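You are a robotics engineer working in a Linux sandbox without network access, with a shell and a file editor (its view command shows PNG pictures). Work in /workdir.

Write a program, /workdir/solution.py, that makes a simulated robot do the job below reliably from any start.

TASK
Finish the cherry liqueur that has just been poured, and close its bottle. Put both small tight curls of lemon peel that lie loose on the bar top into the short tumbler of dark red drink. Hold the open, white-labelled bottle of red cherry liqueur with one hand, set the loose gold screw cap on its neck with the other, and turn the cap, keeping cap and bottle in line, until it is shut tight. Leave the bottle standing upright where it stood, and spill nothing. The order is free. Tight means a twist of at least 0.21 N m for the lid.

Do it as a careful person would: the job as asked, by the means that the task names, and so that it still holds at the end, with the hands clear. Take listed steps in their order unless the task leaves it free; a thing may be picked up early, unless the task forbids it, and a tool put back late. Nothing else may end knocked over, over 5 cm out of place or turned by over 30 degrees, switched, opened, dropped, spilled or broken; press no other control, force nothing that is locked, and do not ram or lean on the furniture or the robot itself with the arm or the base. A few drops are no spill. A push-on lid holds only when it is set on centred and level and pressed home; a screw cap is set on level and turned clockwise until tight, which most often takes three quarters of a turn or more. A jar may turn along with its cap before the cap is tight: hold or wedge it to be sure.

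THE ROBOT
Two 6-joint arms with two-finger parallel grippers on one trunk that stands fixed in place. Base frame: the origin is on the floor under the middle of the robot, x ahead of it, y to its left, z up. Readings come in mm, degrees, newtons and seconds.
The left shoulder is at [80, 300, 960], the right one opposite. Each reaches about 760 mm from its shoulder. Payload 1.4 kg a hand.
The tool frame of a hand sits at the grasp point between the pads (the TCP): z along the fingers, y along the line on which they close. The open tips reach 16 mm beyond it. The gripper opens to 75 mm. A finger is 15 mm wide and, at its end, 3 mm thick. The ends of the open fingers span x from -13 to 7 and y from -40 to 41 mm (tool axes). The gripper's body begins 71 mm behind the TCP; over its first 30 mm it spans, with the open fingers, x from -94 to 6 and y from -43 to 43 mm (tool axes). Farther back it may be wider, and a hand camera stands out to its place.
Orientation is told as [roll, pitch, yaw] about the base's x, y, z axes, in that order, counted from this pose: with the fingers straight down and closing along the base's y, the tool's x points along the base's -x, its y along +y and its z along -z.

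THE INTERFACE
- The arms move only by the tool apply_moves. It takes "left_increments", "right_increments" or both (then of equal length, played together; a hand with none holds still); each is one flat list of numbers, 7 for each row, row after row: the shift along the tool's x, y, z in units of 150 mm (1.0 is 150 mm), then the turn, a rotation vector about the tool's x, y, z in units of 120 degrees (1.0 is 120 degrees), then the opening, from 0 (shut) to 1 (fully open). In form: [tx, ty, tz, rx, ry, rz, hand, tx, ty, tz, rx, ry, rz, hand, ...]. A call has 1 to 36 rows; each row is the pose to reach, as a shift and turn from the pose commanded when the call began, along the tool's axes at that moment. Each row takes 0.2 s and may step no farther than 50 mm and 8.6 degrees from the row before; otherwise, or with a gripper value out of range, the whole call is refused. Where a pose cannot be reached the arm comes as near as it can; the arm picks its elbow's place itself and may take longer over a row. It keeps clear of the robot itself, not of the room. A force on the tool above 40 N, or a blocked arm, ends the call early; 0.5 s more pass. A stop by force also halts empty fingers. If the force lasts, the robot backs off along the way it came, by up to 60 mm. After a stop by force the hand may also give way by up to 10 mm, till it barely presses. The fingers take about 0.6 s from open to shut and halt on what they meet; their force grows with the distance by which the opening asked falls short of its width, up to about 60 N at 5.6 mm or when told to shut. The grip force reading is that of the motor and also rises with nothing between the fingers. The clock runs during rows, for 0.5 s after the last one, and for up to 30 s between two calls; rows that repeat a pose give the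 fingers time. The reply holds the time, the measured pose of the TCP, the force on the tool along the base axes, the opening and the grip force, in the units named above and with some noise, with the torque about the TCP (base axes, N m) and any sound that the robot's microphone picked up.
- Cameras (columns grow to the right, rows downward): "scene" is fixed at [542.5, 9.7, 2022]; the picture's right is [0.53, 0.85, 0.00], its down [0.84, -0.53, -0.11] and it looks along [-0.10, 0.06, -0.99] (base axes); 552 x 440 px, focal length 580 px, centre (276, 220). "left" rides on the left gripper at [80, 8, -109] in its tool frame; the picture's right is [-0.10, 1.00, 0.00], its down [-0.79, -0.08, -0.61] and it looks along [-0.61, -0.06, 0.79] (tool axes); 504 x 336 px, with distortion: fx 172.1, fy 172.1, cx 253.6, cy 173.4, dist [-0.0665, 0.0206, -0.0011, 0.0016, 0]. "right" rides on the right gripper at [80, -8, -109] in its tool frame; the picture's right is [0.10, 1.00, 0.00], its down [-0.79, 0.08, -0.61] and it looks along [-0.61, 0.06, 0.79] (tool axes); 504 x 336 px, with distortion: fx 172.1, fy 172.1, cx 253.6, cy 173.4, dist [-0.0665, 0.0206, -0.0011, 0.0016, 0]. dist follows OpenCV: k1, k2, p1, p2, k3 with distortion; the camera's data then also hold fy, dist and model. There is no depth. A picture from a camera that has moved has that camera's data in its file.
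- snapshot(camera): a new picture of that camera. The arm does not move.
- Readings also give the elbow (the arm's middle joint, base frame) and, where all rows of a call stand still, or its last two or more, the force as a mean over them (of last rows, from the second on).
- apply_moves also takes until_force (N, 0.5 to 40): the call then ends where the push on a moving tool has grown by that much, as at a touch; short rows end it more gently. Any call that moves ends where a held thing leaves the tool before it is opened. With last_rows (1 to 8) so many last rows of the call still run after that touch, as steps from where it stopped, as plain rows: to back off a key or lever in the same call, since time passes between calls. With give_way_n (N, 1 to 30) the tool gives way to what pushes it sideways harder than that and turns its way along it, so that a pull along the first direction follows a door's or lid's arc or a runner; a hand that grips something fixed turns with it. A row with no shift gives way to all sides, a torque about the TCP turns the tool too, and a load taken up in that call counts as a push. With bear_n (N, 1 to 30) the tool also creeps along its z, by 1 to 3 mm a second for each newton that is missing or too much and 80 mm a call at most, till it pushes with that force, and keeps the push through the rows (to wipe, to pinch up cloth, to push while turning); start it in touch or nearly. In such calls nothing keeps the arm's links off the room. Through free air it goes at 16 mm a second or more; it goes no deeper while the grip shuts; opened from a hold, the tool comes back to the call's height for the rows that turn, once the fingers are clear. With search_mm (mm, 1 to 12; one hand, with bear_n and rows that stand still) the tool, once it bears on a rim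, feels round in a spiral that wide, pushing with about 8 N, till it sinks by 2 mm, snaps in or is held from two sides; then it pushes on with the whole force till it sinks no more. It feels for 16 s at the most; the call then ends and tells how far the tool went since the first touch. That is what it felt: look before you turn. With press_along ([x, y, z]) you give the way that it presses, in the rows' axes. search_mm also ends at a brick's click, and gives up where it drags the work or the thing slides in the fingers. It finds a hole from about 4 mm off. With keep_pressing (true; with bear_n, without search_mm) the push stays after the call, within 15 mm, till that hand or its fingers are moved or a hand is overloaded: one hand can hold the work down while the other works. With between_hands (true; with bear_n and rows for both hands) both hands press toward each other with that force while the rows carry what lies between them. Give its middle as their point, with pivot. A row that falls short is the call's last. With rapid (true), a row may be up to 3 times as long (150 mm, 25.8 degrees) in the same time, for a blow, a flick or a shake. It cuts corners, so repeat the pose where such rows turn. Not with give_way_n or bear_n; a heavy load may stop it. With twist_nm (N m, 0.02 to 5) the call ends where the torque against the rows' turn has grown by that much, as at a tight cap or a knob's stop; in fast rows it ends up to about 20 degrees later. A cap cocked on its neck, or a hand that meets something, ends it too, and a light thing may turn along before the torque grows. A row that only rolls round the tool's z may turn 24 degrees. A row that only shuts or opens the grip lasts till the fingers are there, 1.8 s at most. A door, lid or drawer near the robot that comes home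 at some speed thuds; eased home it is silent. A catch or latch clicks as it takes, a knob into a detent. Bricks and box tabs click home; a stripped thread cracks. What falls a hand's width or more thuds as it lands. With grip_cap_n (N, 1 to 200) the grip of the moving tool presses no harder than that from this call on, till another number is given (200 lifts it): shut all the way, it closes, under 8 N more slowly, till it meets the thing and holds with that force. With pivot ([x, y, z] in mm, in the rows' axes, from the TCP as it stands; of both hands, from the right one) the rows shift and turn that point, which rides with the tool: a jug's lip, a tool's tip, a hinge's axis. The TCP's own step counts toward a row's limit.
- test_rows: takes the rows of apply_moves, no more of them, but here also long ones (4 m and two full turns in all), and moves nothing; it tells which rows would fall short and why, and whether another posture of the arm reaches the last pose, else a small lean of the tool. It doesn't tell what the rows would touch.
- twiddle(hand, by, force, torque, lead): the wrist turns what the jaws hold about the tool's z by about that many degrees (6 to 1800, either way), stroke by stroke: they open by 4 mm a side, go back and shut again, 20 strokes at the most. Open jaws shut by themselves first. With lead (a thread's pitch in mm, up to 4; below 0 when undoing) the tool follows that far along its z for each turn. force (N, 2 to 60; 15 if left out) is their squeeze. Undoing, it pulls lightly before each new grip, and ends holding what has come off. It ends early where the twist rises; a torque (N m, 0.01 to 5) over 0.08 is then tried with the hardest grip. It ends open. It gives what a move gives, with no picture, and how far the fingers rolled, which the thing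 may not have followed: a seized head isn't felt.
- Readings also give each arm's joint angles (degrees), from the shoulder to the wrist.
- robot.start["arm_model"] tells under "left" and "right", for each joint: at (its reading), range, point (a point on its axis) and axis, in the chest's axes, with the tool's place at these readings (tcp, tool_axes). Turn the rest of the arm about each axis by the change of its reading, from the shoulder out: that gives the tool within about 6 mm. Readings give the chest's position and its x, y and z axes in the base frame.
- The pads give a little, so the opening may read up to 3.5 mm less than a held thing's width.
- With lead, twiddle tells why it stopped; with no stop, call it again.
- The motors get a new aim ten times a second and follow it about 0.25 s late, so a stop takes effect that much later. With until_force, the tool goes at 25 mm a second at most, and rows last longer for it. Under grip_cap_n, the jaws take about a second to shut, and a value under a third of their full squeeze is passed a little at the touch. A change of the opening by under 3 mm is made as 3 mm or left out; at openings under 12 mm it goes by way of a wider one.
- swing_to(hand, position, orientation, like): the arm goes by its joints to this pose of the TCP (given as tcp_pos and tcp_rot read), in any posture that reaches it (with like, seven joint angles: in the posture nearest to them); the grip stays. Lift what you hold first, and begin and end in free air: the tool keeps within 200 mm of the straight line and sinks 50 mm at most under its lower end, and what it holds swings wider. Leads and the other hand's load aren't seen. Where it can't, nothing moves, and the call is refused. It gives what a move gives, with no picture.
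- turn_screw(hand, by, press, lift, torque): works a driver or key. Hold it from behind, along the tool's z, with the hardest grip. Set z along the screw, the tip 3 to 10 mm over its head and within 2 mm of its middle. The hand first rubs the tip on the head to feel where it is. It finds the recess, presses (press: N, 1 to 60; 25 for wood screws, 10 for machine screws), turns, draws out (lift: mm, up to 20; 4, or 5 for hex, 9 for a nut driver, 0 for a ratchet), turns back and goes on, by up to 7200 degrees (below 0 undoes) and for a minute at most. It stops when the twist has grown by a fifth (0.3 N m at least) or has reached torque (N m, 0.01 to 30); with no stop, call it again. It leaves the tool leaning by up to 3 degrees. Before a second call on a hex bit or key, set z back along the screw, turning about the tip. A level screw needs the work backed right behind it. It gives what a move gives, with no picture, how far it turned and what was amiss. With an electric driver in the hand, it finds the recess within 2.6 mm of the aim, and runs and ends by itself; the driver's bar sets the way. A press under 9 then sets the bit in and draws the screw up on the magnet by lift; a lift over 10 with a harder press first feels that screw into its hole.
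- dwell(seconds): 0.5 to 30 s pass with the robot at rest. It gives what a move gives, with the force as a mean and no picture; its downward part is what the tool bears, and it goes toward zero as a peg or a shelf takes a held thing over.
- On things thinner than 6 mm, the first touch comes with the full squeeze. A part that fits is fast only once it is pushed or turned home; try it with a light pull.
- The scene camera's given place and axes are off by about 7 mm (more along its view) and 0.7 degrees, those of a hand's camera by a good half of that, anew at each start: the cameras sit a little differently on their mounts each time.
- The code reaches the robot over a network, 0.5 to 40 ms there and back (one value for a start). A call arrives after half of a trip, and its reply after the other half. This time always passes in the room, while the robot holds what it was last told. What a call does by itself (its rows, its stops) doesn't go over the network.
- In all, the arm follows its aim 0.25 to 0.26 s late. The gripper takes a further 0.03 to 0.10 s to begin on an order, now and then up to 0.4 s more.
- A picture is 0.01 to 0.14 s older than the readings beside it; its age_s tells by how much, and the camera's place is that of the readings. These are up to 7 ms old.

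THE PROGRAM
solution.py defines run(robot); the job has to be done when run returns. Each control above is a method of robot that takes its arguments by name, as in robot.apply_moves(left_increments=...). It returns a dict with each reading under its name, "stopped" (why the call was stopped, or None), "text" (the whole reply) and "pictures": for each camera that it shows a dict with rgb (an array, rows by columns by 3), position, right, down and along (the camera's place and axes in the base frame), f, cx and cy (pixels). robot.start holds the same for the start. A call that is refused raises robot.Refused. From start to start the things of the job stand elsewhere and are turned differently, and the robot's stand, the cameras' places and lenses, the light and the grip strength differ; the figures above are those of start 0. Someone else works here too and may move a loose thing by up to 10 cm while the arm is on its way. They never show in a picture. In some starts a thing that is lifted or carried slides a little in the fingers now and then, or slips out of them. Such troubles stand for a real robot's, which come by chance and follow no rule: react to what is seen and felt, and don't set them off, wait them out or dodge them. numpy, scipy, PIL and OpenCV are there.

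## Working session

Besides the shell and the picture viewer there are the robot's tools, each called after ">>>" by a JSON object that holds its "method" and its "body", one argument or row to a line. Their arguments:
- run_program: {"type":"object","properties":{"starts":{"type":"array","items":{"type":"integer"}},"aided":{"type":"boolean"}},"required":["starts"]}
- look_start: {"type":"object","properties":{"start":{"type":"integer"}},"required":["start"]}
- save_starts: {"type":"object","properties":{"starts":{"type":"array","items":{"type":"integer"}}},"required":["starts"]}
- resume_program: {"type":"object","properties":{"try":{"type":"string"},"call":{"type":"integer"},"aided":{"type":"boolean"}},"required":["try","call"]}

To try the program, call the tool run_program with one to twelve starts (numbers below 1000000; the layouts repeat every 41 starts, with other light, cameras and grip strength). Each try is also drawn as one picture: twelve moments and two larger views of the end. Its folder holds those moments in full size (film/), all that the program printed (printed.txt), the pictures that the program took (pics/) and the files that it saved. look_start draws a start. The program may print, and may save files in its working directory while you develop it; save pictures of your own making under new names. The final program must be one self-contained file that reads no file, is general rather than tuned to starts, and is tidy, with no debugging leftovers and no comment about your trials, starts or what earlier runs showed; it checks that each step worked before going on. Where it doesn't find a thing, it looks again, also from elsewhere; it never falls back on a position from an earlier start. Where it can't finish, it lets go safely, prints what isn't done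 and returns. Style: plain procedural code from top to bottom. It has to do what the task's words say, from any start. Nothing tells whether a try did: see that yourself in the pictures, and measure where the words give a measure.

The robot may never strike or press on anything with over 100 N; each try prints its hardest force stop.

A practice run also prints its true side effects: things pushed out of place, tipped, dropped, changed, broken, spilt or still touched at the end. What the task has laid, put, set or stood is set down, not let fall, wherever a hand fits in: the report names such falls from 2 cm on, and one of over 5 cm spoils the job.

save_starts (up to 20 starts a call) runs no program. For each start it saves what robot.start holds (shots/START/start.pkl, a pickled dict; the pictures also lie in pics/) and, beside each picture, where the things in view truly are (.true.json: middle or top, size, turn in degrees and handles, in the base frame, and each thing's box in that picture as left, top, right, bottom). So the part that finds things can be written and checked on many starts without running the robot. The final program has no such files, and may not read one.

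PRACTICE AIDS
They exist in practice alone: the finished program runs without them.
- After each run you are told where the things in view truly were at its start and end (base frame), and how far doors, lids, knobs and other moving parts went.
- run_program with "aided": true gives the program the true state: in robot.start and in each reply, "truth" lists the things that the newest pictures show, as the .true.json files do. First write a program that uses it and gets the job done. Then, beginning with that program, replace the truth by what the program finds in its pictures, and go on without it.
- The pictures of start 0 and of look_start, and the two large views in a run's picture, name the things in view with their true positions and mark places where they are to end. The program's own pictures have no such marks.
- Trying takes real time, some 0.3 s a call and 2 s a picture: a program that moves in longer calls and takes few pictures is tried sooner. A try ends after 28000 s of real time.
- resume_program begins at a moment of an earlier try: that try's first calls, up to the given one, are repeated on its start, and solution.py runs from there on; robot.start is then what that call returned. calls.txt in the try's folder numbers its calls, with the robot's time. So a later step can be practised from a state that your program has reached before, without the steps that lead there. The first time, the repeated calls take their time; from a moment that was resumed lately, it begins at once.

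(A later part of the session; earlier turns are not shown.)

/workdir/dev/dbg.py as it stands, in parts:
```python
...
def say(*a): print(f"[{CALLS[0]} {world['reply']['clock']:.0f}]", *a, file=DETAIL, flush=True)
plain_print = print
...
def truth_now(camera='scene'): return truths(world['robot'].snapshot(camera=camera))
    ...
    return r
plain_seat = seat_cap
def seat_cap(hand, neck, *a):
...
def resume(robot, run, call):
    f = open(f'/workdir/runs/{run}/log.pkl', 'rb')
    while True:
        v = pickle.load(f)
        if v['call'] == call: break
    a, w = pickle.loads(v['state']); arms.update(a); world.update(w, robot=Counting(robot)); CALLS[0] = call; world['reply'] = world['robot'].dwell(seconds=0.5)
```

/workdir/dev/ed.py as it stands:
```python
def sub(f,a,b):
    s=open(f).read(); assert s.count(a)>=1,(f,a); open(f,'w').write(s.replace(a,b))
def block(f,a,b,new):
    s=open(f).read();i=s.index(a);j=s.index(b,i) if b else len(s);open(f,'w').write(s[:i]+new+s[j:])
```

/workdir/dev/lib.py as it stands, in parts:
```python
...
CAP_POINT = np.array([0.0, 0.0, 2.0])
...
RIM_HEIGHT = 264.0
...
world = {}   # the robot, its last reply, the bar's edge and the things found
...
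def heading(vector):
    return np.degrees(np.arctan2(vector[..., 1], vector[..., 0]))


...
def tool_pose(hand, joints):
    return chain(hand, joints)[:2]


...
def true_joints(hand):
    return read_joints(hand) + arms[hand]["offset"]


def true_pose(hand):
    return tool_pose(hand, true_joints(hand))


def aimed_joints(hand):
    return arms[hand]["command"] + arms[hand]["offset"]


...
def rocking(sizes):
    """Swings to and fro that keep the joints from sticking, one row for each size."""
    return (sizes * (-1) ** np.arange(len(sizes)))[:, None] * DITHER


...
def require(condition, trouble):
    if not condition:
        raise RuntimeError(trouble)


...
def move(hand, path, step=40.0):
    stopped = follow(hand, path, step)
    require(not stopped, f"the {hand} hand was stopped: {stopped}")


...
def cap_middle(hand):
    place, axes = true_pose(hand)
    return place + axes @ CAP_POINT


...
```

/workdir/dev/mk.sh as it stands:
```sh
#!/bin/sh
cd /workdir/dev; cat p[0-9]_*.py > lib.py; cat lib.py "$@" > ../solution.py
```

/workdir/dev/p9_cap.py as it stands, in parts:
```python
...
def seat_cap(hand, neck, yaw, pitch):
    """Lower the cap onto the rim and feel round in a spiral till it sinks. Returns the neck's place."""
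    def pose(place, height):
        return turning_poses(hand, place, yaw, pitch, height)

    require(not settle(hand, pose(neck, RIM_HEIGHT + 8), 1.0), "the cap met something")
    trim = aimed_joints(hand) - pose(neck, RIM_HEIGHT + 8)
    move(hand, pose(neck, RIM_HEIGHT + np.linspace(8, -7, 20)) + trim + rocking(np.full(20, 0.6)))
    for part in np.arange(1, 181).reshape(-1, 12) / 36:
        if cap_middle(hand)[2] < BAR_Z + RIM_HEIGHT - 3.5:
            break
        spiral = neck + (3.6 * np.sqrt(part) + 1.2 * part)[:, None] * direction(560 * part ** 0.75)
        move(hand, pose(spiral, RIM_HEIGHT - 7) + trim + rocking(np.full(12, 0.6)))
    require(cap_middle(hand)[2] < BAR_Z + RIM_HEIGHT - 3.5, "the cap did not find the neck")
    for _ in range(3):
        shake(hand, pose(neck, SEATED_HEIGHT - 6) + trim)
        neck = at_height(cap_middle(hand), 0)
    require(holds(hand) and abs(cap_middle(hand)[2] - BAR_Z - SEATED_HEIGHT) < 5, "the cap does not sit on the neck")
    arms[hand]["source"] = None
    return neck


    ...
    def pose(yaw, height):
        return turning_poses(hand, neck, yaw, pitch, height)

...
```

>>> {"method": "run_program", "body": {
  "starts": [54,55,56,57,58,61,63,64],
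  "aided": true
}}

```text
start 54: the program ran to its end; ended at 517 s after 305 calls; force stops 0; side effects: none; picture: runs/031_start54/film.png
truly, at the start (base frame, mm): lemon twist middle [709.0, -269.0, 928.0], turned 73.0 degrees; tumbler middle [686.0, -59.0, 966.0], turned -120.0 degrees; lemon twist middle [611.0, -156.0, 928.0], turned 64.0 degrees; liqueur bottle middle [579.0, 105.0, 1046.0], turned 66.0 degrees; lid middle [650.0, 250.0, 931.0], turned 90.0 degrees; middle bar drawer middle [703.0, -200.0, 771.0], slid to 0.0 (shut 0.0, open 320.0); left bar drawer middle [703.0, 490.0, 771.0], slid to 0.0 (shut 0.0, open 320.0)
truly, at the end (base frame, mm): lemon twist middle [706.0, -45.0, 945.0], turned 160.0 degrees; tumbler middle [686.0, -59.0, 966.0], turned -120.0 degrees; liqueur bottle middle [578.0, 105.0, 1046.0], turned 63.0 degrees; lid middle [578.0, 105.0, 1165.0], turned 170.0 degrees
truly, parts that move: middle bar drawer slides from 0 (shut) to 320 (open) mm: 0 at the start, 0 to 0 on the way, 0 at the end; left bar drawer slides from 0 (shut) to 320 (open) mm: 0 at the start, 0 to 0 on the way, 0 at the end; lemon juice bottle lever turns from 0 (shut) to 135 (open) degrees: 24.3 at the start, 24.3 to 24.3 on the way, 24.3 at the end; lemon juice bottle bail turns from 0 (shut) to 170 (open) degrees: 168.1 at the start, 168.1 to 168.1 on the way, 168.1 at the end; lemon juice bottle stopper turns from 0 (shut) to 180 (open) degrees: -157.3 at the start, -157.3 to -157.3 on the way, -157.3 at the end; honey syrup bottle lever turns from 0 (shut) to 135 (open) degrees: 25 at the start, 25 to 25 on the way, 25 at the end; honey syrup bottle stopper turns from 0 (shut) to 180 (open) degrees: -63.8 at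 the start, -63.8 to -63.8 on the way, -63.8 at the end; honey syrup bottle bail turns from 0 (shut) to 170 (open) degrees: 160.2 at the start, 160.2 to 160.2 on the way, 160.2 at the end
Trouble: the fingers missed the curl 1
Done.

start 55: the program ran to its end; ended at 463 s after 270 calls; force stops 0; side effects: none; picture: runs/031_start55/film.png
truly, at the start (base frame, mm): lemon twist middle [620.0, -158.0, 928.0], turned -77.0 degrees; tumbler middle [607.0, -17.0, 966.0], turned -180.0 degrees; lemon twist middle [585.0, 102.0, 928.0], turned -142.0 degrees; liqueur bottle middle [602.0, 200.0, 1046.0], turned -99.0 degrees; lid middle [600.0, 300.0, 931.0], turned 90.0 degrees; middle bar drawer middle [653.0, -150.0, 771.0], slid to 0.0 (shut 0.0, open 320.0); left bar drawer middle [653.0, 540.0, 771.0], slid to 0.0 (shut 0.0, open 320.0); lemon juice bottle middle [820.0, -356.0, 1014.0], turned 100.0 degrees; lemon juice bottle stopper middle [821.0, -320.0, 1029.0], turned to -157.3 degrees (shut 0.0, open 180.0)
truly, at the end (base frame, mm): tumbler middle [607.0, -17.0, 966.0], turned -180.0 degrees; liqueur bottle middle [601.0, 200.0, 1046.0], turned -103.0 degrees; lid middle [601.0, 200.0, 1165.0], turned 157.0 degrees
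truly, parts that move: middle bar drawer slides from 0 (shut) to 320 (open) mm: 0 at the start, 0 to 0 on the way, 0 at the end; left bar drawer slides from 0 (shut) to 320 (open) mm: 0 at the start, 0 to 0 on the way, 0 at the end; lemon juice bottle stopper turns from 0 (shut) to 180 (open) degrees: -157.3 at the start, -157.3 to -157.3 on the way, -157.3 at the end; lemon juice bottle lever turns from 0 (shut) to 135 (open) degrees: 24.3 at the start, 24.3 to 24.3 on the way, 24.3 at the end; lemon juice bottle bail turns from 0 (shut) to 170 (open) degrees: 168.1 at the start, 168.1 to 168.1 on the way, 168.1 at the end; honey syrup bottle lever turns from 0 (shut) to 135 (open) degrees: 25 at the start, 25 to 25 on the way, 25 at the end; honey syrup bottle bail turns from 0 (shut) to 170 (open) degrees: 160.2 at the start, 160.2 to 160.2 on the way, 160.2 at the end; empty swing-top bottle lever turns from 0 (shut) to 135 (open) degrees: -0 at the start, -0 to -0 on the way, -0 at the end
Done.

start 56: the program ran to its end; ended at 685 s after 381 calls; force stops 0; side effects: none; picture: runs/031_start56/film.png
truly, at the start (base frame, mm): lemon twist middle [443.0, -173.0, 928.0], turned 49.0 degrees; tumbler middle [610.0, -13.0, 966.0], turned 14.0 degrees; lemon twist middle [522.0, 31.0, 928.0], turned -163.0 degrees; liqueur bottle middle [608.0, 242.0, 1046.0], turned 32.0 degrees; lid middle [500.0, 250.0, 931.0], turned 90.0 degrees; middle bar drawer middle [553.0, -200.0, 771.0], slid to 0.0 (shut 0.0, open 320.0); left bar drawer middle [553.0, 490.0, 771.0], slid to 0.0 (shut 0.0, open 320.0); lemon juice bottle middle [720.0, -406.0, 1014.0], turned 100.0 degrees; lemon juice bottle stopper middle [721.0, -370.0, 1029.0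], turned to -157.3 degrees (shut 0.0, open 180.0)
truly, at the end (base frame, mm): tumbler middle [610.0, -13.0, 966.0], turned 14.0 degrees; liqueur bottle middle [608.0, 242.0, 1046.0], turned 31.0 degrees; lid middle [442.0, 271.0, 931.0], turned 99.0 degrees; left bar drawer middle [553.0, 490.0, 771.0], slid to 0.0 (shut 0.0, open 320.0)
truly, parts that move: middle bar drawer slides from 0 (shut) to 320 (open) mm: 0 at the start, 0 to 0 on the way, 0 at the end; left bar drawer slides from 0 (shut) to 320 (open) mm: 0 at the start, 0 to 0 on the way, 0 at the end; lemon juice bottle stopper turns from 0 (shut) to 180 (open) degrees: -157.3 at the start, -157.3 to -157.3 on the way, -157.3 at the end; lemon juice bottle lever turns from 0 (shut) to 135 (open) degrees: 24.3 at the start, 24.3 to 24.3 on the way, 24.3 at the end; lemon juice bottle bail turns from 0 (shut) to 170 (open) degrees: 168.1 at the start, 168.1 to 168.1 on the way, 168.1 at the end; honey syrup bottle lever turns from 0 (shut) to 135 (open) degrees: 25 at the start, 25 to 25 on the way, 25 at the end; honey syrup bottle stopper turns from 0 (shut) to 180 (open) degrees: -63.8 at the start, -63.8 to -63.8 on the way, -63.8 at the end; empty swing-top bottle lever turns from 0 (shut) to 135 (open) degrees: -0 at the start, -0 to -0 on the way, -0 at the end
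Trouble: the cap did not find the neck
Trouble: the fingers missed the bottle
Trouble: the cap does not sit on the neck
Not done: the cap is not on tight

start 57: the program ran to its end; ended at 852 s after 476 calls; force stops 0; side effects: none; picture: runs/031_start57/film.png
truly, at the start (base frame, mm): lemon twist middle [558.0, -491.0, 928.0], turned -94.0 degrees; tumbler middle [419.0, -256.0, 966.0], turned 58.0 degrees; lemon twist middle [484.0, -134.0, 928.0], turned -55.0 degrees; liqueur bottle middle [662.0, -116.0, 1046.0], turned 154.0 degrees; left bar drawer middle [553.0, 290.0, 771.0], slid to 0.0 (shut 0.0, open 320.0); lid middle [500.0, 50.0, 931.0], turned 90.0 degrees; middle bar drawer middle [553.0, -400.0, 771.0], slid to 0.0 (shut 0.0, open 320.0)
truly, at the end (base frame, mm): tumbler middle [419.0, -256.0, 966.0], turned 58.0 degrees; liqueur bottle middle [659.0, -116.0, 1046.0], turned 144.0 degrees; middle bar drawer middle [553.0, -400.0, 771.0], slid to 0.0 (shut 0.0, open 320.0); left bar drawer middle [553.0, 290.0, 771.0], slid to 0.0 (shut 0.0, open 320.0)
truly, parts that move: left bar drawer slides from 0 (shut) to 320 (open) mm: 0 at the start, 0 to 0 on the way, 0 at the end; middle bar drawer slides from 0 (shut) to 320 (open) mm: 0 at the start, 0 to 0 on the way, 0 at the end; lemon juice bottle stopper turns from 0 (shut) to 180 (open) degrees: -157.3 at the start, -157.3 to -157.3 on the way, -157.3 at the end; lemon juice bottle bail turns from 0 (shut) to 170 (open) degrees: 168.1 at the start, 168.1 to 168.1 on the way, 168.1 at the end; lemon juice bottle lever turns from 0 (shut) to 135 (open) degrees: 24.3 at the start, 24.3 to 24.3 on the way, 24.3 at the end; honey syrup bottle lever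 turns from 0 (shut) to 135 (open) degrees: 25 at the start, 25 to 25 on the way, 25 at the end; honey syrup bottle bail turns from 0 (shut) to 170 (open) degrees: 160.2 at the start, 160.2 to 160.2 on the way, 160.2 at the end; honey syrup bottle stopper turns from 0 (shut) to 180 (open) degrees: -63.8 at the start, -63.8 to -63.8 on the way, -63.8 at the end
Trouble: the fingers missed the curl 2
Trouble: the cap did not find the neck
Done.

start 58: the program ran to its end; ended at 434 s after 252 calls; force stops 0; side effects: none; picture: runs/031_start58/film.png
truly, at the start (base frame, mm): lemon twist middle [572.0, -144.0, 928.0], turned -43.0 degrees; tumbler middle [463.0, -212.0, 966.0], turned -114.0 degrees; lemon twist middle [481.0, -30.0, 928.0], turned 95.0 degrees; liqueur bottle middle [537.0, 60.0, 1046.0], turned -114.0 degrees; lid middle [500.0, 150.0, 931.0], turned 90.0 degrees; middle bar drawer middle [553.0, -300.0, 771.0], slid to 0.0 (shut 0.0, open 320.0); left bar drawer middle [553.0, 390.0, 771.0], slid to 0.0 (shut 0.0, open 320.0)
truly, at the end (base frame, mm): tumbler middle [463.0, -212.0, 966.0], turned -114.0 degrees; liqueur bottle middle [538.0, 62.0, 1046.0], turned -121.0 degrees; left bar drawer middle [553.0, 390.0, 771.0], slid to 0.0 (shut 0.0, open 320.0); middle bar drawer middle [553.0, -300.0, 771.0], slid to 0.0 (shut 0.0, open 320.0); lid middle [538.0, 62.0, 1165.0], turned 137.0 degrees
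truly, parts that move: middle bar drawer slides from 0 (shut) to 320 (open) mm: 0 at the start, 0 to 0 on the way, 0 at the end; left bar drawer slides from 0 (shut) to 320 (open) mm: 0 at the start, 0 to 0 on the way, 0 at the end; lemon juice bottle stopper turns from 0 (shut) to 180 (open) degrees: -157.3 at the start, -157.3 to -157.3 on the way, -157.3 at the end; honey syrup bottle lever turns from 0 (shut) to 135 (open) degrees: 25 at the start, 25 to 25 on the way, 25 at the end; lemon juice bottle bail turns from 0 (shut) to 170 (open) degrees: 168.1 at the start, 168.1 to 168.1 on the way, 168.1 at the end; honey syrup bottle bail turns from 0 (shut) to 170 (open) degrees: 160.2 at the start, 160.2 to 160.2 on the way, 160.2 at the end; lemon juice bottle lever turns from 0 (shut) to 135 (open) degrees: 24.3 at the start, 24.3 to 24.3 on the way, 24.3 at the end; honey syrup bottle stopper turns from 0 (shut) to 180 (open) degrees: -63.8 at the start, -63.8 to -63.8 on the way, -63.8 at the end
Done.

start 61: the program ran to its end; ended at 496 s after 287 calls; force stops 0; side effects: none; picture: runs/031_start61/film.png
truly, at the start (base frame, mm): lemon twist middle [628.0, -262.0, 928.0], turned 13.0 degrees; tumbler middle [669.0, -119.0, 966.0], turned -114.0 degrees; lemon twist middle [571.0, 18.0, 928.0], turned 100.0 degrees; liqueur bottle middle [625.0, 107.0, 1046.0], turned 151.0 degrees; lid middle [650.0, 200.0, 931.0], turned 90.0 degrees; middle bar drawer middle [703.0, -250.0, 771.0], slid to 0.0 (shut 0.0, open 320.0); left bar drawer middle [703.0, 440.0, 771.0], slid to 0.0 (shut 0.0, open 320.0)
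truly, at the end (base frame, mm): tumbler middle [669.0, -119.0, 966.0], turned -114.0 degrees; liqueur bottle middle [625.0, 108.0, 1046.0], turned 150.0 degrees; lid middle [625.0, 108.0, 1165.0], turned 169.0 degrees; left bar drawer middle [703.0, 440.0, 771.0], slid to 0.0 (shut 0.0, open 320.0); middle bar drawer middle [703.0, -250.0, 771.0], slid to 0.0 (shut 0.0, open 320.0)
truly, parts that move: middle bar drawer slides from 0 (shut) to 320 (open) mm: 0 at the start, 0 to 0 on the way, 0 at the end; left bar drawer slides from 0 (shut) to 320 (open) mm: 0 at the start, 0 to 0 on the way, 0 at the end; lemon juice bottle stopper turns from 0 (shut) to 180 (open) degrees: -157.3 at the start, -157.3 to -157.3 on the way, -157.3 at the end; lemon juice bottle lever turns from 0 (shut) to 135 (open) degrees: 24.3 at the start, 24.3 to 24.3 on the way, 24.3 at the end; lemon juice bottle bail turns from 0 (shut) to 170 (open) degrees: 168.1 at the start, 168.1 to 168.1 on the way, 168.1 at the end; honey syrup bottle stopper turns from 0 (shut) to 180 (open) degrees: -63.8 at the start, -63.8 to -63.8 on the way, -63.8 at the end; honey syrup bottle lever turns from 0 (shut) to 135 (open) degrees: 25 at the start, 25 to 25 on the way, 25 at the end; honey syrup bottle bail turns from 0 (shut) to 170 (open) degrees: 160.2 at the start, 160.2 to 160.2 on the way, 160.2 at the end
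Done.

start 63: the program ran to its end; ended at 730 s after 442 calls; force stops 0; side effects: twist was dropped, not set down; picture: runs/031_start63/film.png
truly, at the start (base frame, mm): tumbler middle [593.0, -107.0, 966.0], turned 89.0 degrees; lemon twist middle [575.0, -55.0, 928.0], turned -1.0 degrees; liqueur bottle middle [706.0, 22.0, 1046.0], turned -125.0 degrees; middle bar drawer middle [653.0, -200.0, 771.0], slid to 0.0 (shut 0.0, open 320.0); left bar drawer middle [653.0, 490.0, 771.0], slid to 0.0 (shut 0.0, open 320.0); lemon juice bottle middle [820.0, -406.0, 1014.0], turned 100.0 degrees
truly, at the end (base frame, mm): tumbler middle [593.0, -107.0, 966.0], turned 89.0 degrees; lemon twist middle [617.0, -68.0, 928.0], turned 120.0 degrees; liqueur bottle middle [702.0, 25.0, 1046.0], turned -127.0 degrees; left bar drawer middle [653.0, 490.0, 771.0], slid to 0.0 (shut 0.0, open 320.0)
truly, parts that move: middle bar drawer slides from 0 (shut) to 320 (open) mm: 0 at the start, 0 to 0 on the way, 0 at the end; left bar drawer slides from 0 (shut) to 320 (open) mm: 0 at the start, 0 to 0 on the way, 0 at the end; lemon juice bottle bail turns from 0 (shut) to 170 (open) degrees: 168.1 at the start, 168.1 to 168.1 on the way, 168.1 at the end; lemon juice bottle stopper turns from 0 (shut) to 180 (open) degrees: -157.3 at the start, -157.3 to -157.3 on the way, -157.3 at the end; lemon juice bottle lever turns from 0 (shut) to 135 (open) degrees: 24.3 at the start, 24.3 to 24.3 on the way, 24.3 at the end; honey syrup bottle lever turns from 0 (shut) to 135 (open) degrees: 25 at the start, 25 to 25 on the way, 25 at the end; honey syrup bottle bail turns from 0 (shut) to 170 (open) degrees: 160.2 at the start, 160.2 to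 160.2 on the way, 160.2 at the end; honey syrup bottle stopper turns from 0 (shut) to 180 (open) degrees: -63.8 at the start, -63.8 to -63.8 on the way, -63.8 at the end
Trouble: the left hand did not get through
Trouble: the curl 1 slipped out of the fingers
Trouble: a curl is out of reach
Not done: the curls are not both in the drink

start 64: the program ran to its end; ended at 597 s after 354 calls; force stops 0; side effects: none; picture: runs/031_start64/film.png
truly, at the start (base frame, mm): lemon twist middle [576.0, -166.0, 928.0], turned 23.0 degrees; tumbler middle [645.0, -228.0, 966.0], turned -41.0 degrees; lemon twist middle [549.0, 105.0, 928.0], turned -105.0 degrees; liqueur bottle middle [731.0, 76.0, 1046.0], turned -151.0 degrees; lid middle [650.0, 250.0, 931.0], turned 90.0 degrees; middle bar drawer middle [703.0, -200.0, 771.0], slid to 0.0 (shut 0.0, open 320.0); left bar drawer middle [703.0, 490.0, 771.0], slid to 0.0 (shut 0.0, open 320.0)
truly, at the end (base frame, mm): tumbler middle [645.0, -228.0, 966.0], turned -41.0 degrees; liqueur bottle middle [728.0, 73.0, 1046.0], turned -152.0 degrees
truly, parts that move: middle bar drawer slides from 0 (shut) to 320 (open) mm: 0 at the start, 0 to 0 on the way, 0 at the end; left bar drawer slides from 0 (shut) to 320 (open) mm: 0 at the start, 0 to 0 on the way, 0 at the end; lemon juice bottle stopper turns from 0 (shut) to 180 (open) degrees: -157.3 at the start, -157.3 to -157.3 on the way, -157.3 at the end; lemon juice bottle bail turns from 0 (shut) to 170 (open) degrees: 168.1 at the start, 168.1 to 168.1 on the way, 168.1 at the end; lemon juice bottle lever turns from 0 (shut) to 135 (open) degrees: 24.3 at the start, 24.3 to 24.3 on the way, 24.3 at the end; honey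 syrup bottle stopper turns from 0 (shut) to 180 (open) degrees: -63.8 at the start, -63.8 to -63.8 on the way, -63.8 at the end; honey syrup bottle bail turns from 0 (shut) to 170 (open) degrees: 160.2 at the start, 160.2 to 160.2 on the way, 160.2 at the end; honey syrup bottle lever turns from 0 (shut) to 135 (open) degrees: 25 at the start, 25 to 25 on the way, 25 at the end
Done.
```

```bash
cd /workdir/dev; cat > d.sh <<'E'
grep -v -E "turn|survey$|near [a-z]|confirm|held [cb]|released|in tumbler|TRUTH cap .* 1012" ../runs/$1/detail.txt | cut -c1-${2:-170}
E
sh d.sh 031_start63 | sed -n 6,42p; echo; sh d.sh 031_start56 | sed -n '22,70p'
```

```text
[35 44]   found {'bottle': [-1.0, 0.0], 'tumbler': [-3.0, 0.0], 'cap': [1.0, 1.0], 'curl 1': [-0.0, 0.0], 'curl 2': [1.0, 1.0]} capped False
[39 51]   locate curl 2 right err [-1.4  0.5] old [1.1 0.7]
[43 60]   grasp curl 2 right w 22.8 F 5.0 tcp [ 592.2 -194.7  934. ]
[47 66]    TRUTH curl [ 590. -106. 1074.  133.  158.]
[49 66]   evidence tumbler ['1.18', '0.00', '0.64']
[54 76]    TRUTH curl [ 592. -106. 1010.  133.  158.]
[62 91]   locate curl 1 left err [-1.8 -2.6] old [-0.   0.4]
[68 108]   grasp curl 1 left w 22.2 F 7.8 tcp [572.3 -55.8 941.7]
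[69 108]    TRUTH curl [577. -51. 930.   5. 148.]
[71 113]   STOP left stopped in row 11 (left hand): the held thing left the tool; the comma F [-9.7, 5.8, -7.8] q [30.7 36.8 35.4 17.8 71.3 -6.2]
[71 113] Trouble: the left hand did not get through
[76 128] Trouble: the curl 1 slipped out of the fingers
[84 141]    TRUTH curl [617. -68. 928. 120. 144.]
[109 171]   found {'bottle': [-2.0, 1.0], 'tumbler': [-2.0, 0.0], 'cap': [1.0, 2.0], 'curl 1': [-3.0, 2.0]} capped False
[109 171] Trouble: a curl is out of reach
[140 212]   found {'bottle': [-1.0, 0.0], 'tumbler': [-2.0, -0.0], 'cap': [0.0, 1.0], 'curl 1': [-2.0, 1.0]} capped False
[140 212] Trouble: a curl is out of reach
[171 254]   found {'bottle': [-1.0, 1.0], 'tumbler': [-3.0, 1.0], 'cap': [0.0, 1.0], 'curl 1': [-2.0, 2.0]} capped False
[171 254] Trouble: a curl is out of reach
[202 296]   found {'bottle': [-2.0, 1.0], 'tumbler': [-3.0, -0.0], 'cap': [0.0, 2.0], 'curl 1': [-4.0, 4.0]} capped False
[208 306]   evidence bottle ['0.00', '0.00', '0.00']
[213 318]   grasp bottle left w 26.1 F 60.0 tcp [ 700.7   24.6 1110.3]
[223 341]    TRUTH bottle [ 563.  108. 1046. -125.    0.]
[248 375]   found {'bottle': [-2.0, 0.0], 'tumbler': [-3.0, 1.0], 'cap': [0.0, 2.0], 'curl 1': [-2.0, 2.0]} capped False
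[252 382]   locate cap left err [-4.4 -0.8] old [0.4 1.5]
[257 394]   grasp cap left w 30.6 F 29.1 tcp [592.1 248.8 936.5]
[268 414]    TRUTH cap [535. 232. 931.  89.   0.]
[270 414]   evidence bottle ['0.00', '0.00', '1.00']
[275 426]   grasp bottle right w 25.8 F 60.3 tcp [ 560.2  103.5 1109.7]
[278 429]   locate cap left err [-3.8 -0.2] old [-4.   0.2]
[283 444]   grasp cap left w 30.9 F 29.6 tcp [529.9 234.2 932.7]
[289 458] hover
[290 458]    TRUTH cap [ 563.  107. 1196.   78.    2.]
[299 488]   seated 9 calls, shift [-0.   1.6  0. ] height 249.73923893732058
[299 488] seated
[300 488]    TRUTH cap [ 564.  107. 1169.   78.    0.]
[306 503]   grasp cap left w 30.3 F 60.0 tcp [ 559.1  110.4 1167. ]

[122 186]   grasp cap left w 30.7 F 31.0 tcp [493.9 249.4 937.1]
[133 207]    TRUTH cap [439. 270. 931.  92.   0.]
[135 207]   evidence bottle ['0.96', '0.00', '0.89']
[141 223]   grasp bottle right w 26.0 F 51.8 tcp [ 609.8  238.6 1108.2]
[144 226]   locate cap left err [-2.8 -0.9] old [-4.1 -1.4]
[148 236]   grasp cap left w 30.7 F 31.0 tcp [433.9 269.6 931.8]
[155 256] hover
[156 256]    TRUTH cap [ 613.  239. 1194.   93.    2.]
[174 312] Trouble: the cap did not find the neck
[215 380]   found {'bottle': [3.0, 0.0], 'tumbler': [1.0, -0.0], 'cap': [8.0, 0.0]} capped False
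[221 389]   evidence bottle ['0.98', '0.00', '0.95']
[227 405]   grasp bottle right w 30.7 F 51.8 tcp [ 609.6  241.  1101.4]
[227 405] Trouble: the fingers missed the bottle
[260 453]   found {'bottle': [3.0, -2.0], 'tumbler': [2.0, -2.0], 'cap': [5.0, -1.0]} capped False
[266 462]   evidence bottle ['0.91', '0.00', '0.95']
[272 478]   grasp bottle right w 26.4 F 52.2 tcp [ 608.5  239.  1107.2]
[275 483]   locate cap left err [-3.3 -0.8] old [ 5.4 -0.6]
[281 499]   grasp cap left w 30.4 F 31.1 tcp [433.5 268.8 930.4]
[287 513] hover
[288 513]    TRUTH cap [ 615.  239. 1201.   77.    1.]
[296 541] Trouble: the cap does not sit on the neck
[336 609]   found {'bottle': [2.0, -1.0], 'tumbler': [-2.0, -0.0], 'cap': [7.0, 1.0]} capped False
[342 620]   evidence bottle ['0.91', '0.00', '0.91']
[348 635]   grasp bottle right w 30.1 F 52.1 tcp [ 609.2  239.9 1101.9]
[348 635] Trouble: the fingers missed the bottle
[381 685]   found {'bottle': [1.0, 0.0], 'tumbler': [-2.0, -0.0], 'cap': [7.0, 1.0]} capped False
[381 685] Not done: the cap is not on tight
```

```bash
cd /workdir/dev; grep -h evidence ../runs/031*/detail.txt | sed 's/.*evidence//' | sort | awk '{printf "%s ; ", $0} END {print ""}' | sed "s/'//g; s/tumbler/t/g; s/bottle/b/g"; grep -h -E "seated .*calls" ../runs/031*/detail.txt; sh d.sh 031_start57 | grep -E "curl|Trouble" | head -24
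```

```text
 b [0.00, 0.00, 0.00] ;  b [0.00, 0.00, 0.00] ;  b [0.00, 0.00, 0.00] ;  b [0.00, 0.00, 0.00] ;  b [0.00, 0.00, 0.86] ;  b [0.00, 0.00, 0.91] ;  b [0.00, 0.00, 1.00] ;  b [0.00, 0.00, 1.12] ;  b [0.00, 0.00, 1.15] ;  b [0.00, 0.00, 1.29] ;  b [0.00, 0.00, 1.42] ;  b [0.00, 1.13, 1.35] ;  b [0.00, 1.28, 0.00] ;  b [0.91, 0.00, 0.91] ;  b [0.91, 0.00, 0.95] ;  b [0.96, 0.00, 0.89] ;  b [0.98, 0.00, 0.95] ;  b [1.14, 0.00, 1.41] ;  t [0.00, 0.00, 0.00] ;  t [0.00, 0.00, 0.00] ;  t [0.00, 0.00, 0.00] ;  t [0.00, 0.00, 0.00] ;  t [0.00, 0.00, 0.00] ;  t [0.00, 0.00, 0.74] ;  t [0.94, 0.00, 0.92] ;  t [0.96, 0.12, 0.43] ;  t [1.00, 0.15, 0.47] ;  t [1.14, 0.00, 0.00] ;  t [1.14, 0.00, 0.00] ;  t [1.18, 0.00, 0.64] ;  t [1.19, 0.31, 0.88] ;  t [1.24, 0.00, 0.00] ;  t [1.26, 0.00, 0.00] ; 
[211 359]   seated 10 calls, shift [-1.8  1.7  0. ] height 249.50010240643746
[165 290]   seated 10 calls, shift [-1.3  0.2  0. ] height 247.69160545799423
[338 617]   seated 13 calls, shift [-1. -5.  0.] height 246.12471491392216
[167 304]   seated 10 calls, shift [-1.2 -0.2  0. ] height 246.12444203868063
[165 284]   seated 10 calls, shift [-0.7  0.9  0. ] height 250.18537532008418
[299 488]   seated 9 calls, shift [-0.   1.6  0. ] height 249.73923893732058
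[217 377]   seated 12 calls, shift [-0.3  0.6  0. ] height 249.6493420268314
[10 14]    TRUTH curl [ 558. -491.  928.  -94.  166.]
[10 14]    TRUTH curl [ 484. -134.  928.  -55.  166.]
[35 46]   found {'bottle': [2.0, -4.0], 'tumbler': [-1.0, -3.0], 'cap': [4.0, -3.0], 'curl 1': [3.0, -5.0], 'curl 2': [0.0, -5.0]} capped False
[39 55]   locate curl 1 right err [-0.4 -4.6] old [ 2.7 -5.1]
[43 66]   grasp curl 1 right w 14.8 F 6.6 tcp [ 481.1 -137.1  935. ]
[47 71]    TRUTH curl [ 421. -253. 1041.    8.  164.]
[53 78]    TRUTH curl [ 419. -253.  982.    9.  164.]
[57 84]    TRUTH curl [ 416. -253.  940.    9.  165.]
[61 91]   locate curl 2 right err [-2.6 -6.5] old [ 0.2 -5.3]
[67 108]   grasp curl 2 right w 0.0 F 31.9 tcp [ 553.8 -491.8  935.1]
[67 108] Trouble: the fingers missed the curl 2
[75 120]    TRUTH curl [ 507. -606.  928. -107.  166.]
[100 152]   found {'bottle': [3.0, -3.0], 'tumbler': [-1.0, 0.0], 'cap': [5.0, -3.0], 'curl 1': [-1.0, -4.0]} capped False
[104 162]   locate curl 1 right err [-4.3 -9.8] old [-0.7 -4.5]
[108 171]   grasp curl 1 right w 14.4 F 4.1 tcp [ 501.6 -612.   936. ]
[109 171]    TRUTH curl [ 505. -601.  929.  -83.  147.]
[112 178]    TRUTH curl [ 413. -251. 1042.    7.  139.]
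[119 188]    TRUTH curl [ 410. -251.  987.    7.  139.]
[123 194]    TRUTH curl [ 396. -248.  943.   99.   70.]
[123 194]    TRUTH curl [ 419. -250.  940.   22.  140.]
[260 454] Trouble: the cap did not find the neck
```

```bash
cd /workdir/dev; grep -n -E "^ *15[3-7]" ../runs/031_start56/calls.txt | cut -c1-100; cat > e16.py <<'E'
def run(robot):
    resume(robot, '031_start56', 156)
    hand = 'left'; neck = world['things']['bottle']
    p, R = true_pose(hand); yaw = heading(R[:, 2]); pitch = np.degrees(np.arccos(-R[2, 2]))
    plain_print('yaw', yaw, 'pitch', pitch, 'q', true_joints(hand), 'holder', true_joints('right'), neck)
    f0 = follow
    def f(h, path, step=40.0, **k):
        r = f0(h, path, step, **k); T = truth_now('left'); T2 = truth_now()
        c = [t for t in T.get('cap', []) + T2.get('cap', []) if t[2] > 1100]
        p, R = tool_pose(h, aimed_joints(h))
        plain_print('aim', p + R @ CAP_POINT - neck, 'at', cap_middle(h) - neck, 'true', c[0] - np.append(neck, [0, 0]) if c else None, 'b', T2['bottle'][0] - np.append(neck, [0, 0]) if 'bottle' in T2 else None, 'F', np.array(world['reply'][h + '_force']))
        return r
    globals()['follow'] = f
    try: plain_seat(hand, neck, yaw, 72 if pitch < 76 else 80)
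    except RuntimeError as e: plain_print(e)
E
sh mk.sh dbg.py e16.py
```

```text
153:153 249.1 s apply_moves
154:154 252.6 s apply_moves
155:155 256.1 s apply_moves
156:156 256.1 s snapshot
157:157 259.7 s apply_moves
```

>>> {"method": "resume_program", "body": {
  "try": "031_start56",
  "call": 156,
  "aided": true
}}

```text
start 56: the program ran to its end; ended at 317 s after 58 calls; force stops 0; side effects: liqueur bottle is still touched; liqueur bottle/cap is still touched; picture: runs/032_start56/film.png
truly, at the start (base frame, mm): lemon twist middle [443.0, -173.0, 928.0], turned 49.0 degrees; tumbler middle [610.0, -13.0, 966.0], turned 14.0 degrees; lemon twist middle [522.0, 31.0, 928.0], turned -163.0 degrees; liqueur bottle middle [608.0, 242.0, 1046.0], turned 32.0 degrees; lid middle [500.0, 250.0, 931.0], turned 90.0 degrees; middle bar drawer middle [553.0, -200.0, 771.0], slid to 0.0 (shut 0.0, open 320.0); left bar drawer middle [553.0, 490.0, 771.0], slid to 0.0 (shut 0.0, open 320.0); lemon juice bottle middle [720.0, -406.0, 1014.0], turned 100.0 degrees; lemon juice bottle stopper middle [721.0, -370.0, 1029.0], turned to -157.3 degrees (shut 0.0, open 180.0)
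truly, at the end (base frame, mm): tumbler middle [610.0, -13.0, 966.0], turned 14.0 degrees; liqueur bottle middle [608.0, 242.0, 1046.0], turned 31.0 degrees; lid middle [618.0, 253.0, 1184.0], turned 92.0 degrees; lemon reamer middle [755.0, 325.0, 951.0], turned -90.0 degrees; lemon middle [865.0, 194.0, 953.0]; empty swing-top bottle stopper middle [745.0, 534.0, 1113.0], turned to 0.0 degrees (shut 0.0, open 180.0); empty swing-top bottle bail middle [745.0, 534.0, 1093.0], turned to -0.0 degrees (shut 0.0, open 170.0); empty swing-top bottle lever middle [738.0, 534.0, 1068.0], turned to -0.0 degrees (shut 0.0, open 135.0); lemon dish middle [880.0, 170.0, 939.0], turned 90.0 degrees; lemon middle [888.0, 145.0, 951.0]; empty swing-top bottle middle [745.0, 534.0, 1014.0], turned -90.0 degrees; left bar drawer middle [553.0, 490.0, 771.0], slid to 0.0 (shut 0.0, open 320.0); lemon half middle [995.0, 355.0, 951.0], turned 90.0 degrees
truly, parts that move: middle bar drawer slides from 0 (shut) to 320 (open) mm: 0 at the start, 0 to 0 on the way, 0 at the end; left bar drawer slides from 0 (shut) to 320 (open) mm: 0 at the start, 0 to 0 on the way, 0 at the end; lemon juice bottle stopper turns from 0 (shut) to 180 (open) degrees: -157.3 at the start, -157.3 to -157.3 on the way, -157.3 at the end; lemon juice bottle lever turns from 0 (shut) to 135 (open) degrees: 24.3 at the start, 24.3 to 24.3 on the way, 24.3 at the end; lemon juice bottle bail turns from 0 (shut) to 170 (open) degrees: 168.1 at the start, 168.1 to 168.1 on the way, 168.1 at the end; honey syrup bottle lever turns from 0 (shut) to 135 (open) degrees: 25 at the start, 25 to 25 on the way, 25 at the end; honey syrup bottle stopper turns from 0 (shut) to 180 (open) degrees: -63.8 at the start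, -63.8 to -63.8 on the way, -63.8 at the end; empty swing-top bottle lever turns from 0 (shut) to 135 (open) degrees: -0 at the start, -0 to -0 on the way, -0 at the end
5 -0.7  1.8]
aim [ -0.9   0.3 274.7] at [  0.2   0.9 270.9] true [  0.8   0.6 271.   93.    1. ] b [ -4.2   0.6 126.   32.    0. ] F [ 9.1 -1.   6.3]
aim [ -1.1  -0.7 275.8] at [ -1.4  -0.5 274.8] true [ -1.2  -0.4 276.   93.    1. ] b [ -4.2   0.6 126.   32.    0. ] F [-0.3  0.9 -1.7]
aim [ -2.3   1.4 263.4] at [  0.1   0.7 263.7] true [  0.8  -1.4 264.   92.    0. ] b [ -4.2   0.6 126.   32.    0. ] F [10.5 -1.3  7. ]
aim [ -3.4  -0.9 263.4] at [ -1.1  -0.6 263.3] true [ -0.2  -1.4 264.   93.    0. ] b [ -4.2   0.6 126.   32.    0. ] F [ 3.8 -1.1  3. ]
aim [ -0.1   4.4 263.4] at [  2.1   2.1 263.5] true [  2.8  -0.4 264.   92.    0. ] b [ -4.2   0.6 126.   32.    0. ] F [-0.7  0.  -0.7]
aim [ -6.9  -0.3 263.3] at [ -2.6   0.7 263.7] true [ -2.2   1.6 264.   93.    0. ] b [ -4.2   0.6 126.   32.    0. ] F [4.1 0.9 1.4]
aim [  2.9  -1.  263.5] at [  3.5  -1.9 263.4] true [  3.8  -4.4 264.   92.    1. ] b [ -4.2   0.6 126.   32.    0. ] F [ 3.1 -1.2  4.3]
aim [ -3.7   7.9 263.4] at [ -0.8   4.8 263.5] true [ -0.2   2.6 264.   92.    0. ] b [ -4.2   0.6 126.   32.    0. ] F [5.4 0.3 4.9]
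aim [ -7.9  -3.6 263.3] at [ -4.   -1.8 263.7] true [ -3.2  -1.4 264.   93.    0. ] b [ -4.2   0.6 126.   32.    0. ] F [ 4.6 -0.1  2.7]
aim [  5.3  -1.8 263.5] at [  4.3  -3.4 263.6] true [  4.8  -5.4 264.   92.    1. ] b [ -4.2   0.6 126.   32.    0. ] F [-0.2  0.3  1.1]
aim [ -2.2  10.4 263.4] at [  0.9   9.1 263.7] true [  1.8   6.6 264.   92.    0. ] b [ -4.2   0.6 126.   32.    0. ] F [ 4.9 -1.1  3.8]
aim [-11.8  -1.4 263.2] at [ -7.5  -0.1 263.5] true [ -6.2   0.6 264.   93.    0. ] b [ -4.2   0.6 126.   31.    0. ] F [3.  1.2 1.3]
aim [  3.2  -7.6 263.5] at [  2.5  -8.9 264.8] true [  2.8 -11.4 265.   93.    0. ] b [ -4.2   0.6 126.   31.    0. ] F [ 0.4 -0.1 -0.2]
aim [  5.8   9.2 263.5] at [  8.7   5.9 263.7] true [  8.8   3.6 264.   92.    0. ] b [ -4.2   0.6 126.   31.    0. ] F [ 9.  -1.2  7.4]
aim [-12.1   8.4 263.2] at [ -7.3   9.7 263.6] true [ -6.2   9.6 264.   93.    0. ] b [ -4.2   0.6 126.   31.    0. ] F [ 6.6 -0.4  3.6]
aim [ -8.3  -9.8 263.3] at [ -9.2  -9.2 264.3] true [ -9.2 -11.4 265.   93.    0. ] b [ -4.2   0.6 126.   31.    0. ] F [ 3.5 -1.3  3. ]
aim [ 10.1  -3.5 263.6] at [  9.7  -4.3 264.8] true [  9.8  -6.4 266.   93.    0. ] b [ -4.2   0.6 126.   31.    0. ] F [ 0.5 -0.5  0. ]
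aim [  1.8  14.7 263.5] at [  4.6  12.5 263.7] true [  5.8  11.6 264.   92.    0. ] b [ -4.2   0.6 126.   31.    0. ] F [ 9.  -0.3  6.6]
the cap did not find the neck
```

```bash
cd /workdir/dev; python - <<'E'
from ed import *
sub('dbg.py',"plain_seat = seat_cap","""plain_settle = settle; plain_shake = shake; ERRS = []
def shake(hand, joints):
    r = plain_shake(hand, joints); ERRS.append((joints, true_joints(hand))); return r
def settle(hand, joints, *a):
    ERRS.clear(); r = plain_settle(hand, joints, *a); g = tool_pose(hand, joints)[0]
    say('    settle', hand, 'q', joints.round(), *[tool_pose(hand, q)[0] - g for _, q in ERRS])
    with open('settle.pkl', 'ab') as f: pickle.dump((hand, joints, list(ERRS)), f)
    return r
plain_seat = seat_cap""")
sub('d.sh','turn|','turn|settle|')
sub('p9_cap.py','''    require(not settle(hand, pose(neck, RIM_HEIGHT + 8), 1.0), "the cap met something")
    trim = aimed_joints(hand) - pose(neck, RIM_HEIGHT + 8)
    move(hand, pose(neck, RIM_HEIGHT + np.linspace(8, -7, 20)) + trim + rocking(np.full(20, 0.6)))
''','''    require(not settle(hand, pose(neck, RIM_HEIGHT + 8), 1.0), "the cap met something")
    trim = aimed_joints(hand) - pose(neck, RIM_HEIGHT + 8)
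    move(hand, pose(neck, RIM_HEIGHT + np.linspace(8, -11, 20)) + trim + rocking(np.full(20, 0.6)))
''')
sub('p9_cap.py','pose(spiral, RIM_HEIGHT - 7)','pose(spiral, RIM_HEIGHT - 11 - 2 * part)')
E
sh mk.sh dbg.py
```

```text
(no output)
```

>>> {"method": "run_program", "body": {
  "starts": [56,57],
  "aided": true
}}

```text
start 56: the program ran to its end; ended at 484 s after 276 calls; force stops 0; side effects: none; picture: runs/033_start56/film.png
truly, at the start (base frame, mm): lemon twist middle [443.0, -173.0, 928.0], turned 49.0 degrees; tumbler middle [610.0, -13.0, 966.0], turned 14.0 degrees; lemon twist middle [522.0, 31.0, 928.0], turned -163.0 degrees; liqueur bottle middle [608.0, 242.0, 1046.0], turned 32.0 degrees; lid middle [500.0, 250.0, 931.0], turned 90.0 degrees; middle bar drawer middle [553.0, -200.0, 771.0], slid to 0.0 (shut 0.0, open 320.0); left bar drawer middle [553.0, 490.0, 771.0], slid to 0.0 (shut 0.0, open 320.0); lemon juice bottle middle [720.0, -406.0, 1014.0], turned 100.0 degrees; lemon juice bottle stopper middle [721.0, -370.0, 1029.0], turned to -157.3 degrees (shut 0.0, open 180.0)
truly, at the end (base frame, mm): tumbler middle [610.0, -13.0, 966.0], turned 14.0 degrees; liqueur bottle middle [599.0, 250.0, 1046.0], turned 30.0 degrees; lid middle [599.0, 250.0, 1165.0], turned -176.0 degrees
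truly, parts that move: middle bar drawer slides from 0 (shut) to 320 (open) mm: 0 at the start, 0 to 0 on the way, 0 at the end; left bar drawer slides from 0 (shut) to 320 (open) mm: 0 at the start, 0 to 0 on the way, 0 at the end; lemon juice bottle stopper turns from 0 (shut) to 180 (open) degrees: -157.3 at the start, -157.3 to -157.3 on the way, -157.3 at the end; lemon juice bottle lever turns from 0 (shut) to 135 (open) degrees: 24.3 at the start, 24.3 to 24.3 on the way, 24.3 at the end; lemon juice bottle bail turns from 0 (shut) to 170 (open) degrees: 168.1 at the start, 168.1 to 168.1 on the way, 168.1 at the end; honey syrup bottle lever turns from 0 (shut) to 135 (open) degrees: 25 at the start, 25 to 25 on the way, 25 at the end; honey syrup bottle stopper turns from 0 (shut) to 180 (open) degrees: -63.8 at the start, -63.8 to -63.8 on the way, -63.8 at the end; empty swing-top bottle lever turns from 0 (shut) to 135 (open) degrees: -0 at the start, -0 to -0 on the way, -0 at the end
Done.

start 57: the program ran to its end; ended at 595 s after 349 calls; force stops 0; side effects: none; picture: runs/033_start57/film.png
truly, at the start (base frame, mm): lemon twist middle [558.0, -491.0, 928.0], turned -94.0 degrees; tumbler middle [419.0, -256.0, 966.0], turned 58.0 degrees; lemon twist middle [484.0, -134.0, 928.0], turned -55.0 degrees; liqueur bottle middle [662.0, -116.0, 1046.0], turned 154.0 degrees; left bar drawer middle [553.0, 290.0, 771.0], slid to 0.0 (shut 0.0, open 320.0); lid middle [500.0, 50.0, 931.0], turned 90.0 degrees; middle bar drawer middle [553.0, -400.0, 771.0], slid to 0.0 (shut 0.0, open 320.0)
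truly, at the end (base frame, mm): tumbler middle [419.0, -256.0, 966.0], turned 58.0 degrees; liqueur bottle middle [662.0, -114.0, 1046.0], turned 145.0 degrees; middle bar drawer middle [553.0, -400.0, 771.0], slid to 0.0 (shut 0.0, open 320.0); left bar drawer middle [553.0, 290.0, 771.0], slid to 0.0 (shut 0.0, open 320.0)
truly, parts that move: left bar drawer slides from 0 (shut) to 320 (open) mm: 0 at the start, 0 to 0 on the way, 0 at the end; middle bar drawer slides from 0 (shut) to 320 (open) mm: 0 at the start, 0 to 0 on the way, 0 at the end; lemon juice bottle stopper turns from 0 (shut) to 180 (open) degrees: -157.3 at the start, -157.3 to -157.3 on the way, -157.3 at the end; lemon juice bottle bail turns from 0 (shut) to 170 (open) degrees: 168.1 at the start, 168.1 to 168.1 on the way, 168.1 at the end; lemon juice bottle lever turns from 0 (shut) to 135 (open) degrees: 24.3 at the start, 24.3 to 24.3 on the way, 24.3 at the end; honey syrup bottle lever turns from 0 (shut) to 135 (open) degrees: 25 at the start, 25 to 25 on the way, 25 at the end; honey syrup bottle bail turns from 0 (shut) to 170 (open) degrees: 160.2 at the start, 160.2 to 160.2 on the way, 160.2 at the end; honey syrup bottle stopper turns from 0 (shut) to 180 (open) degrees: -63.8 at the start, -63.8 to -63.8 on the way, -63.8 at the end
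Done.
```

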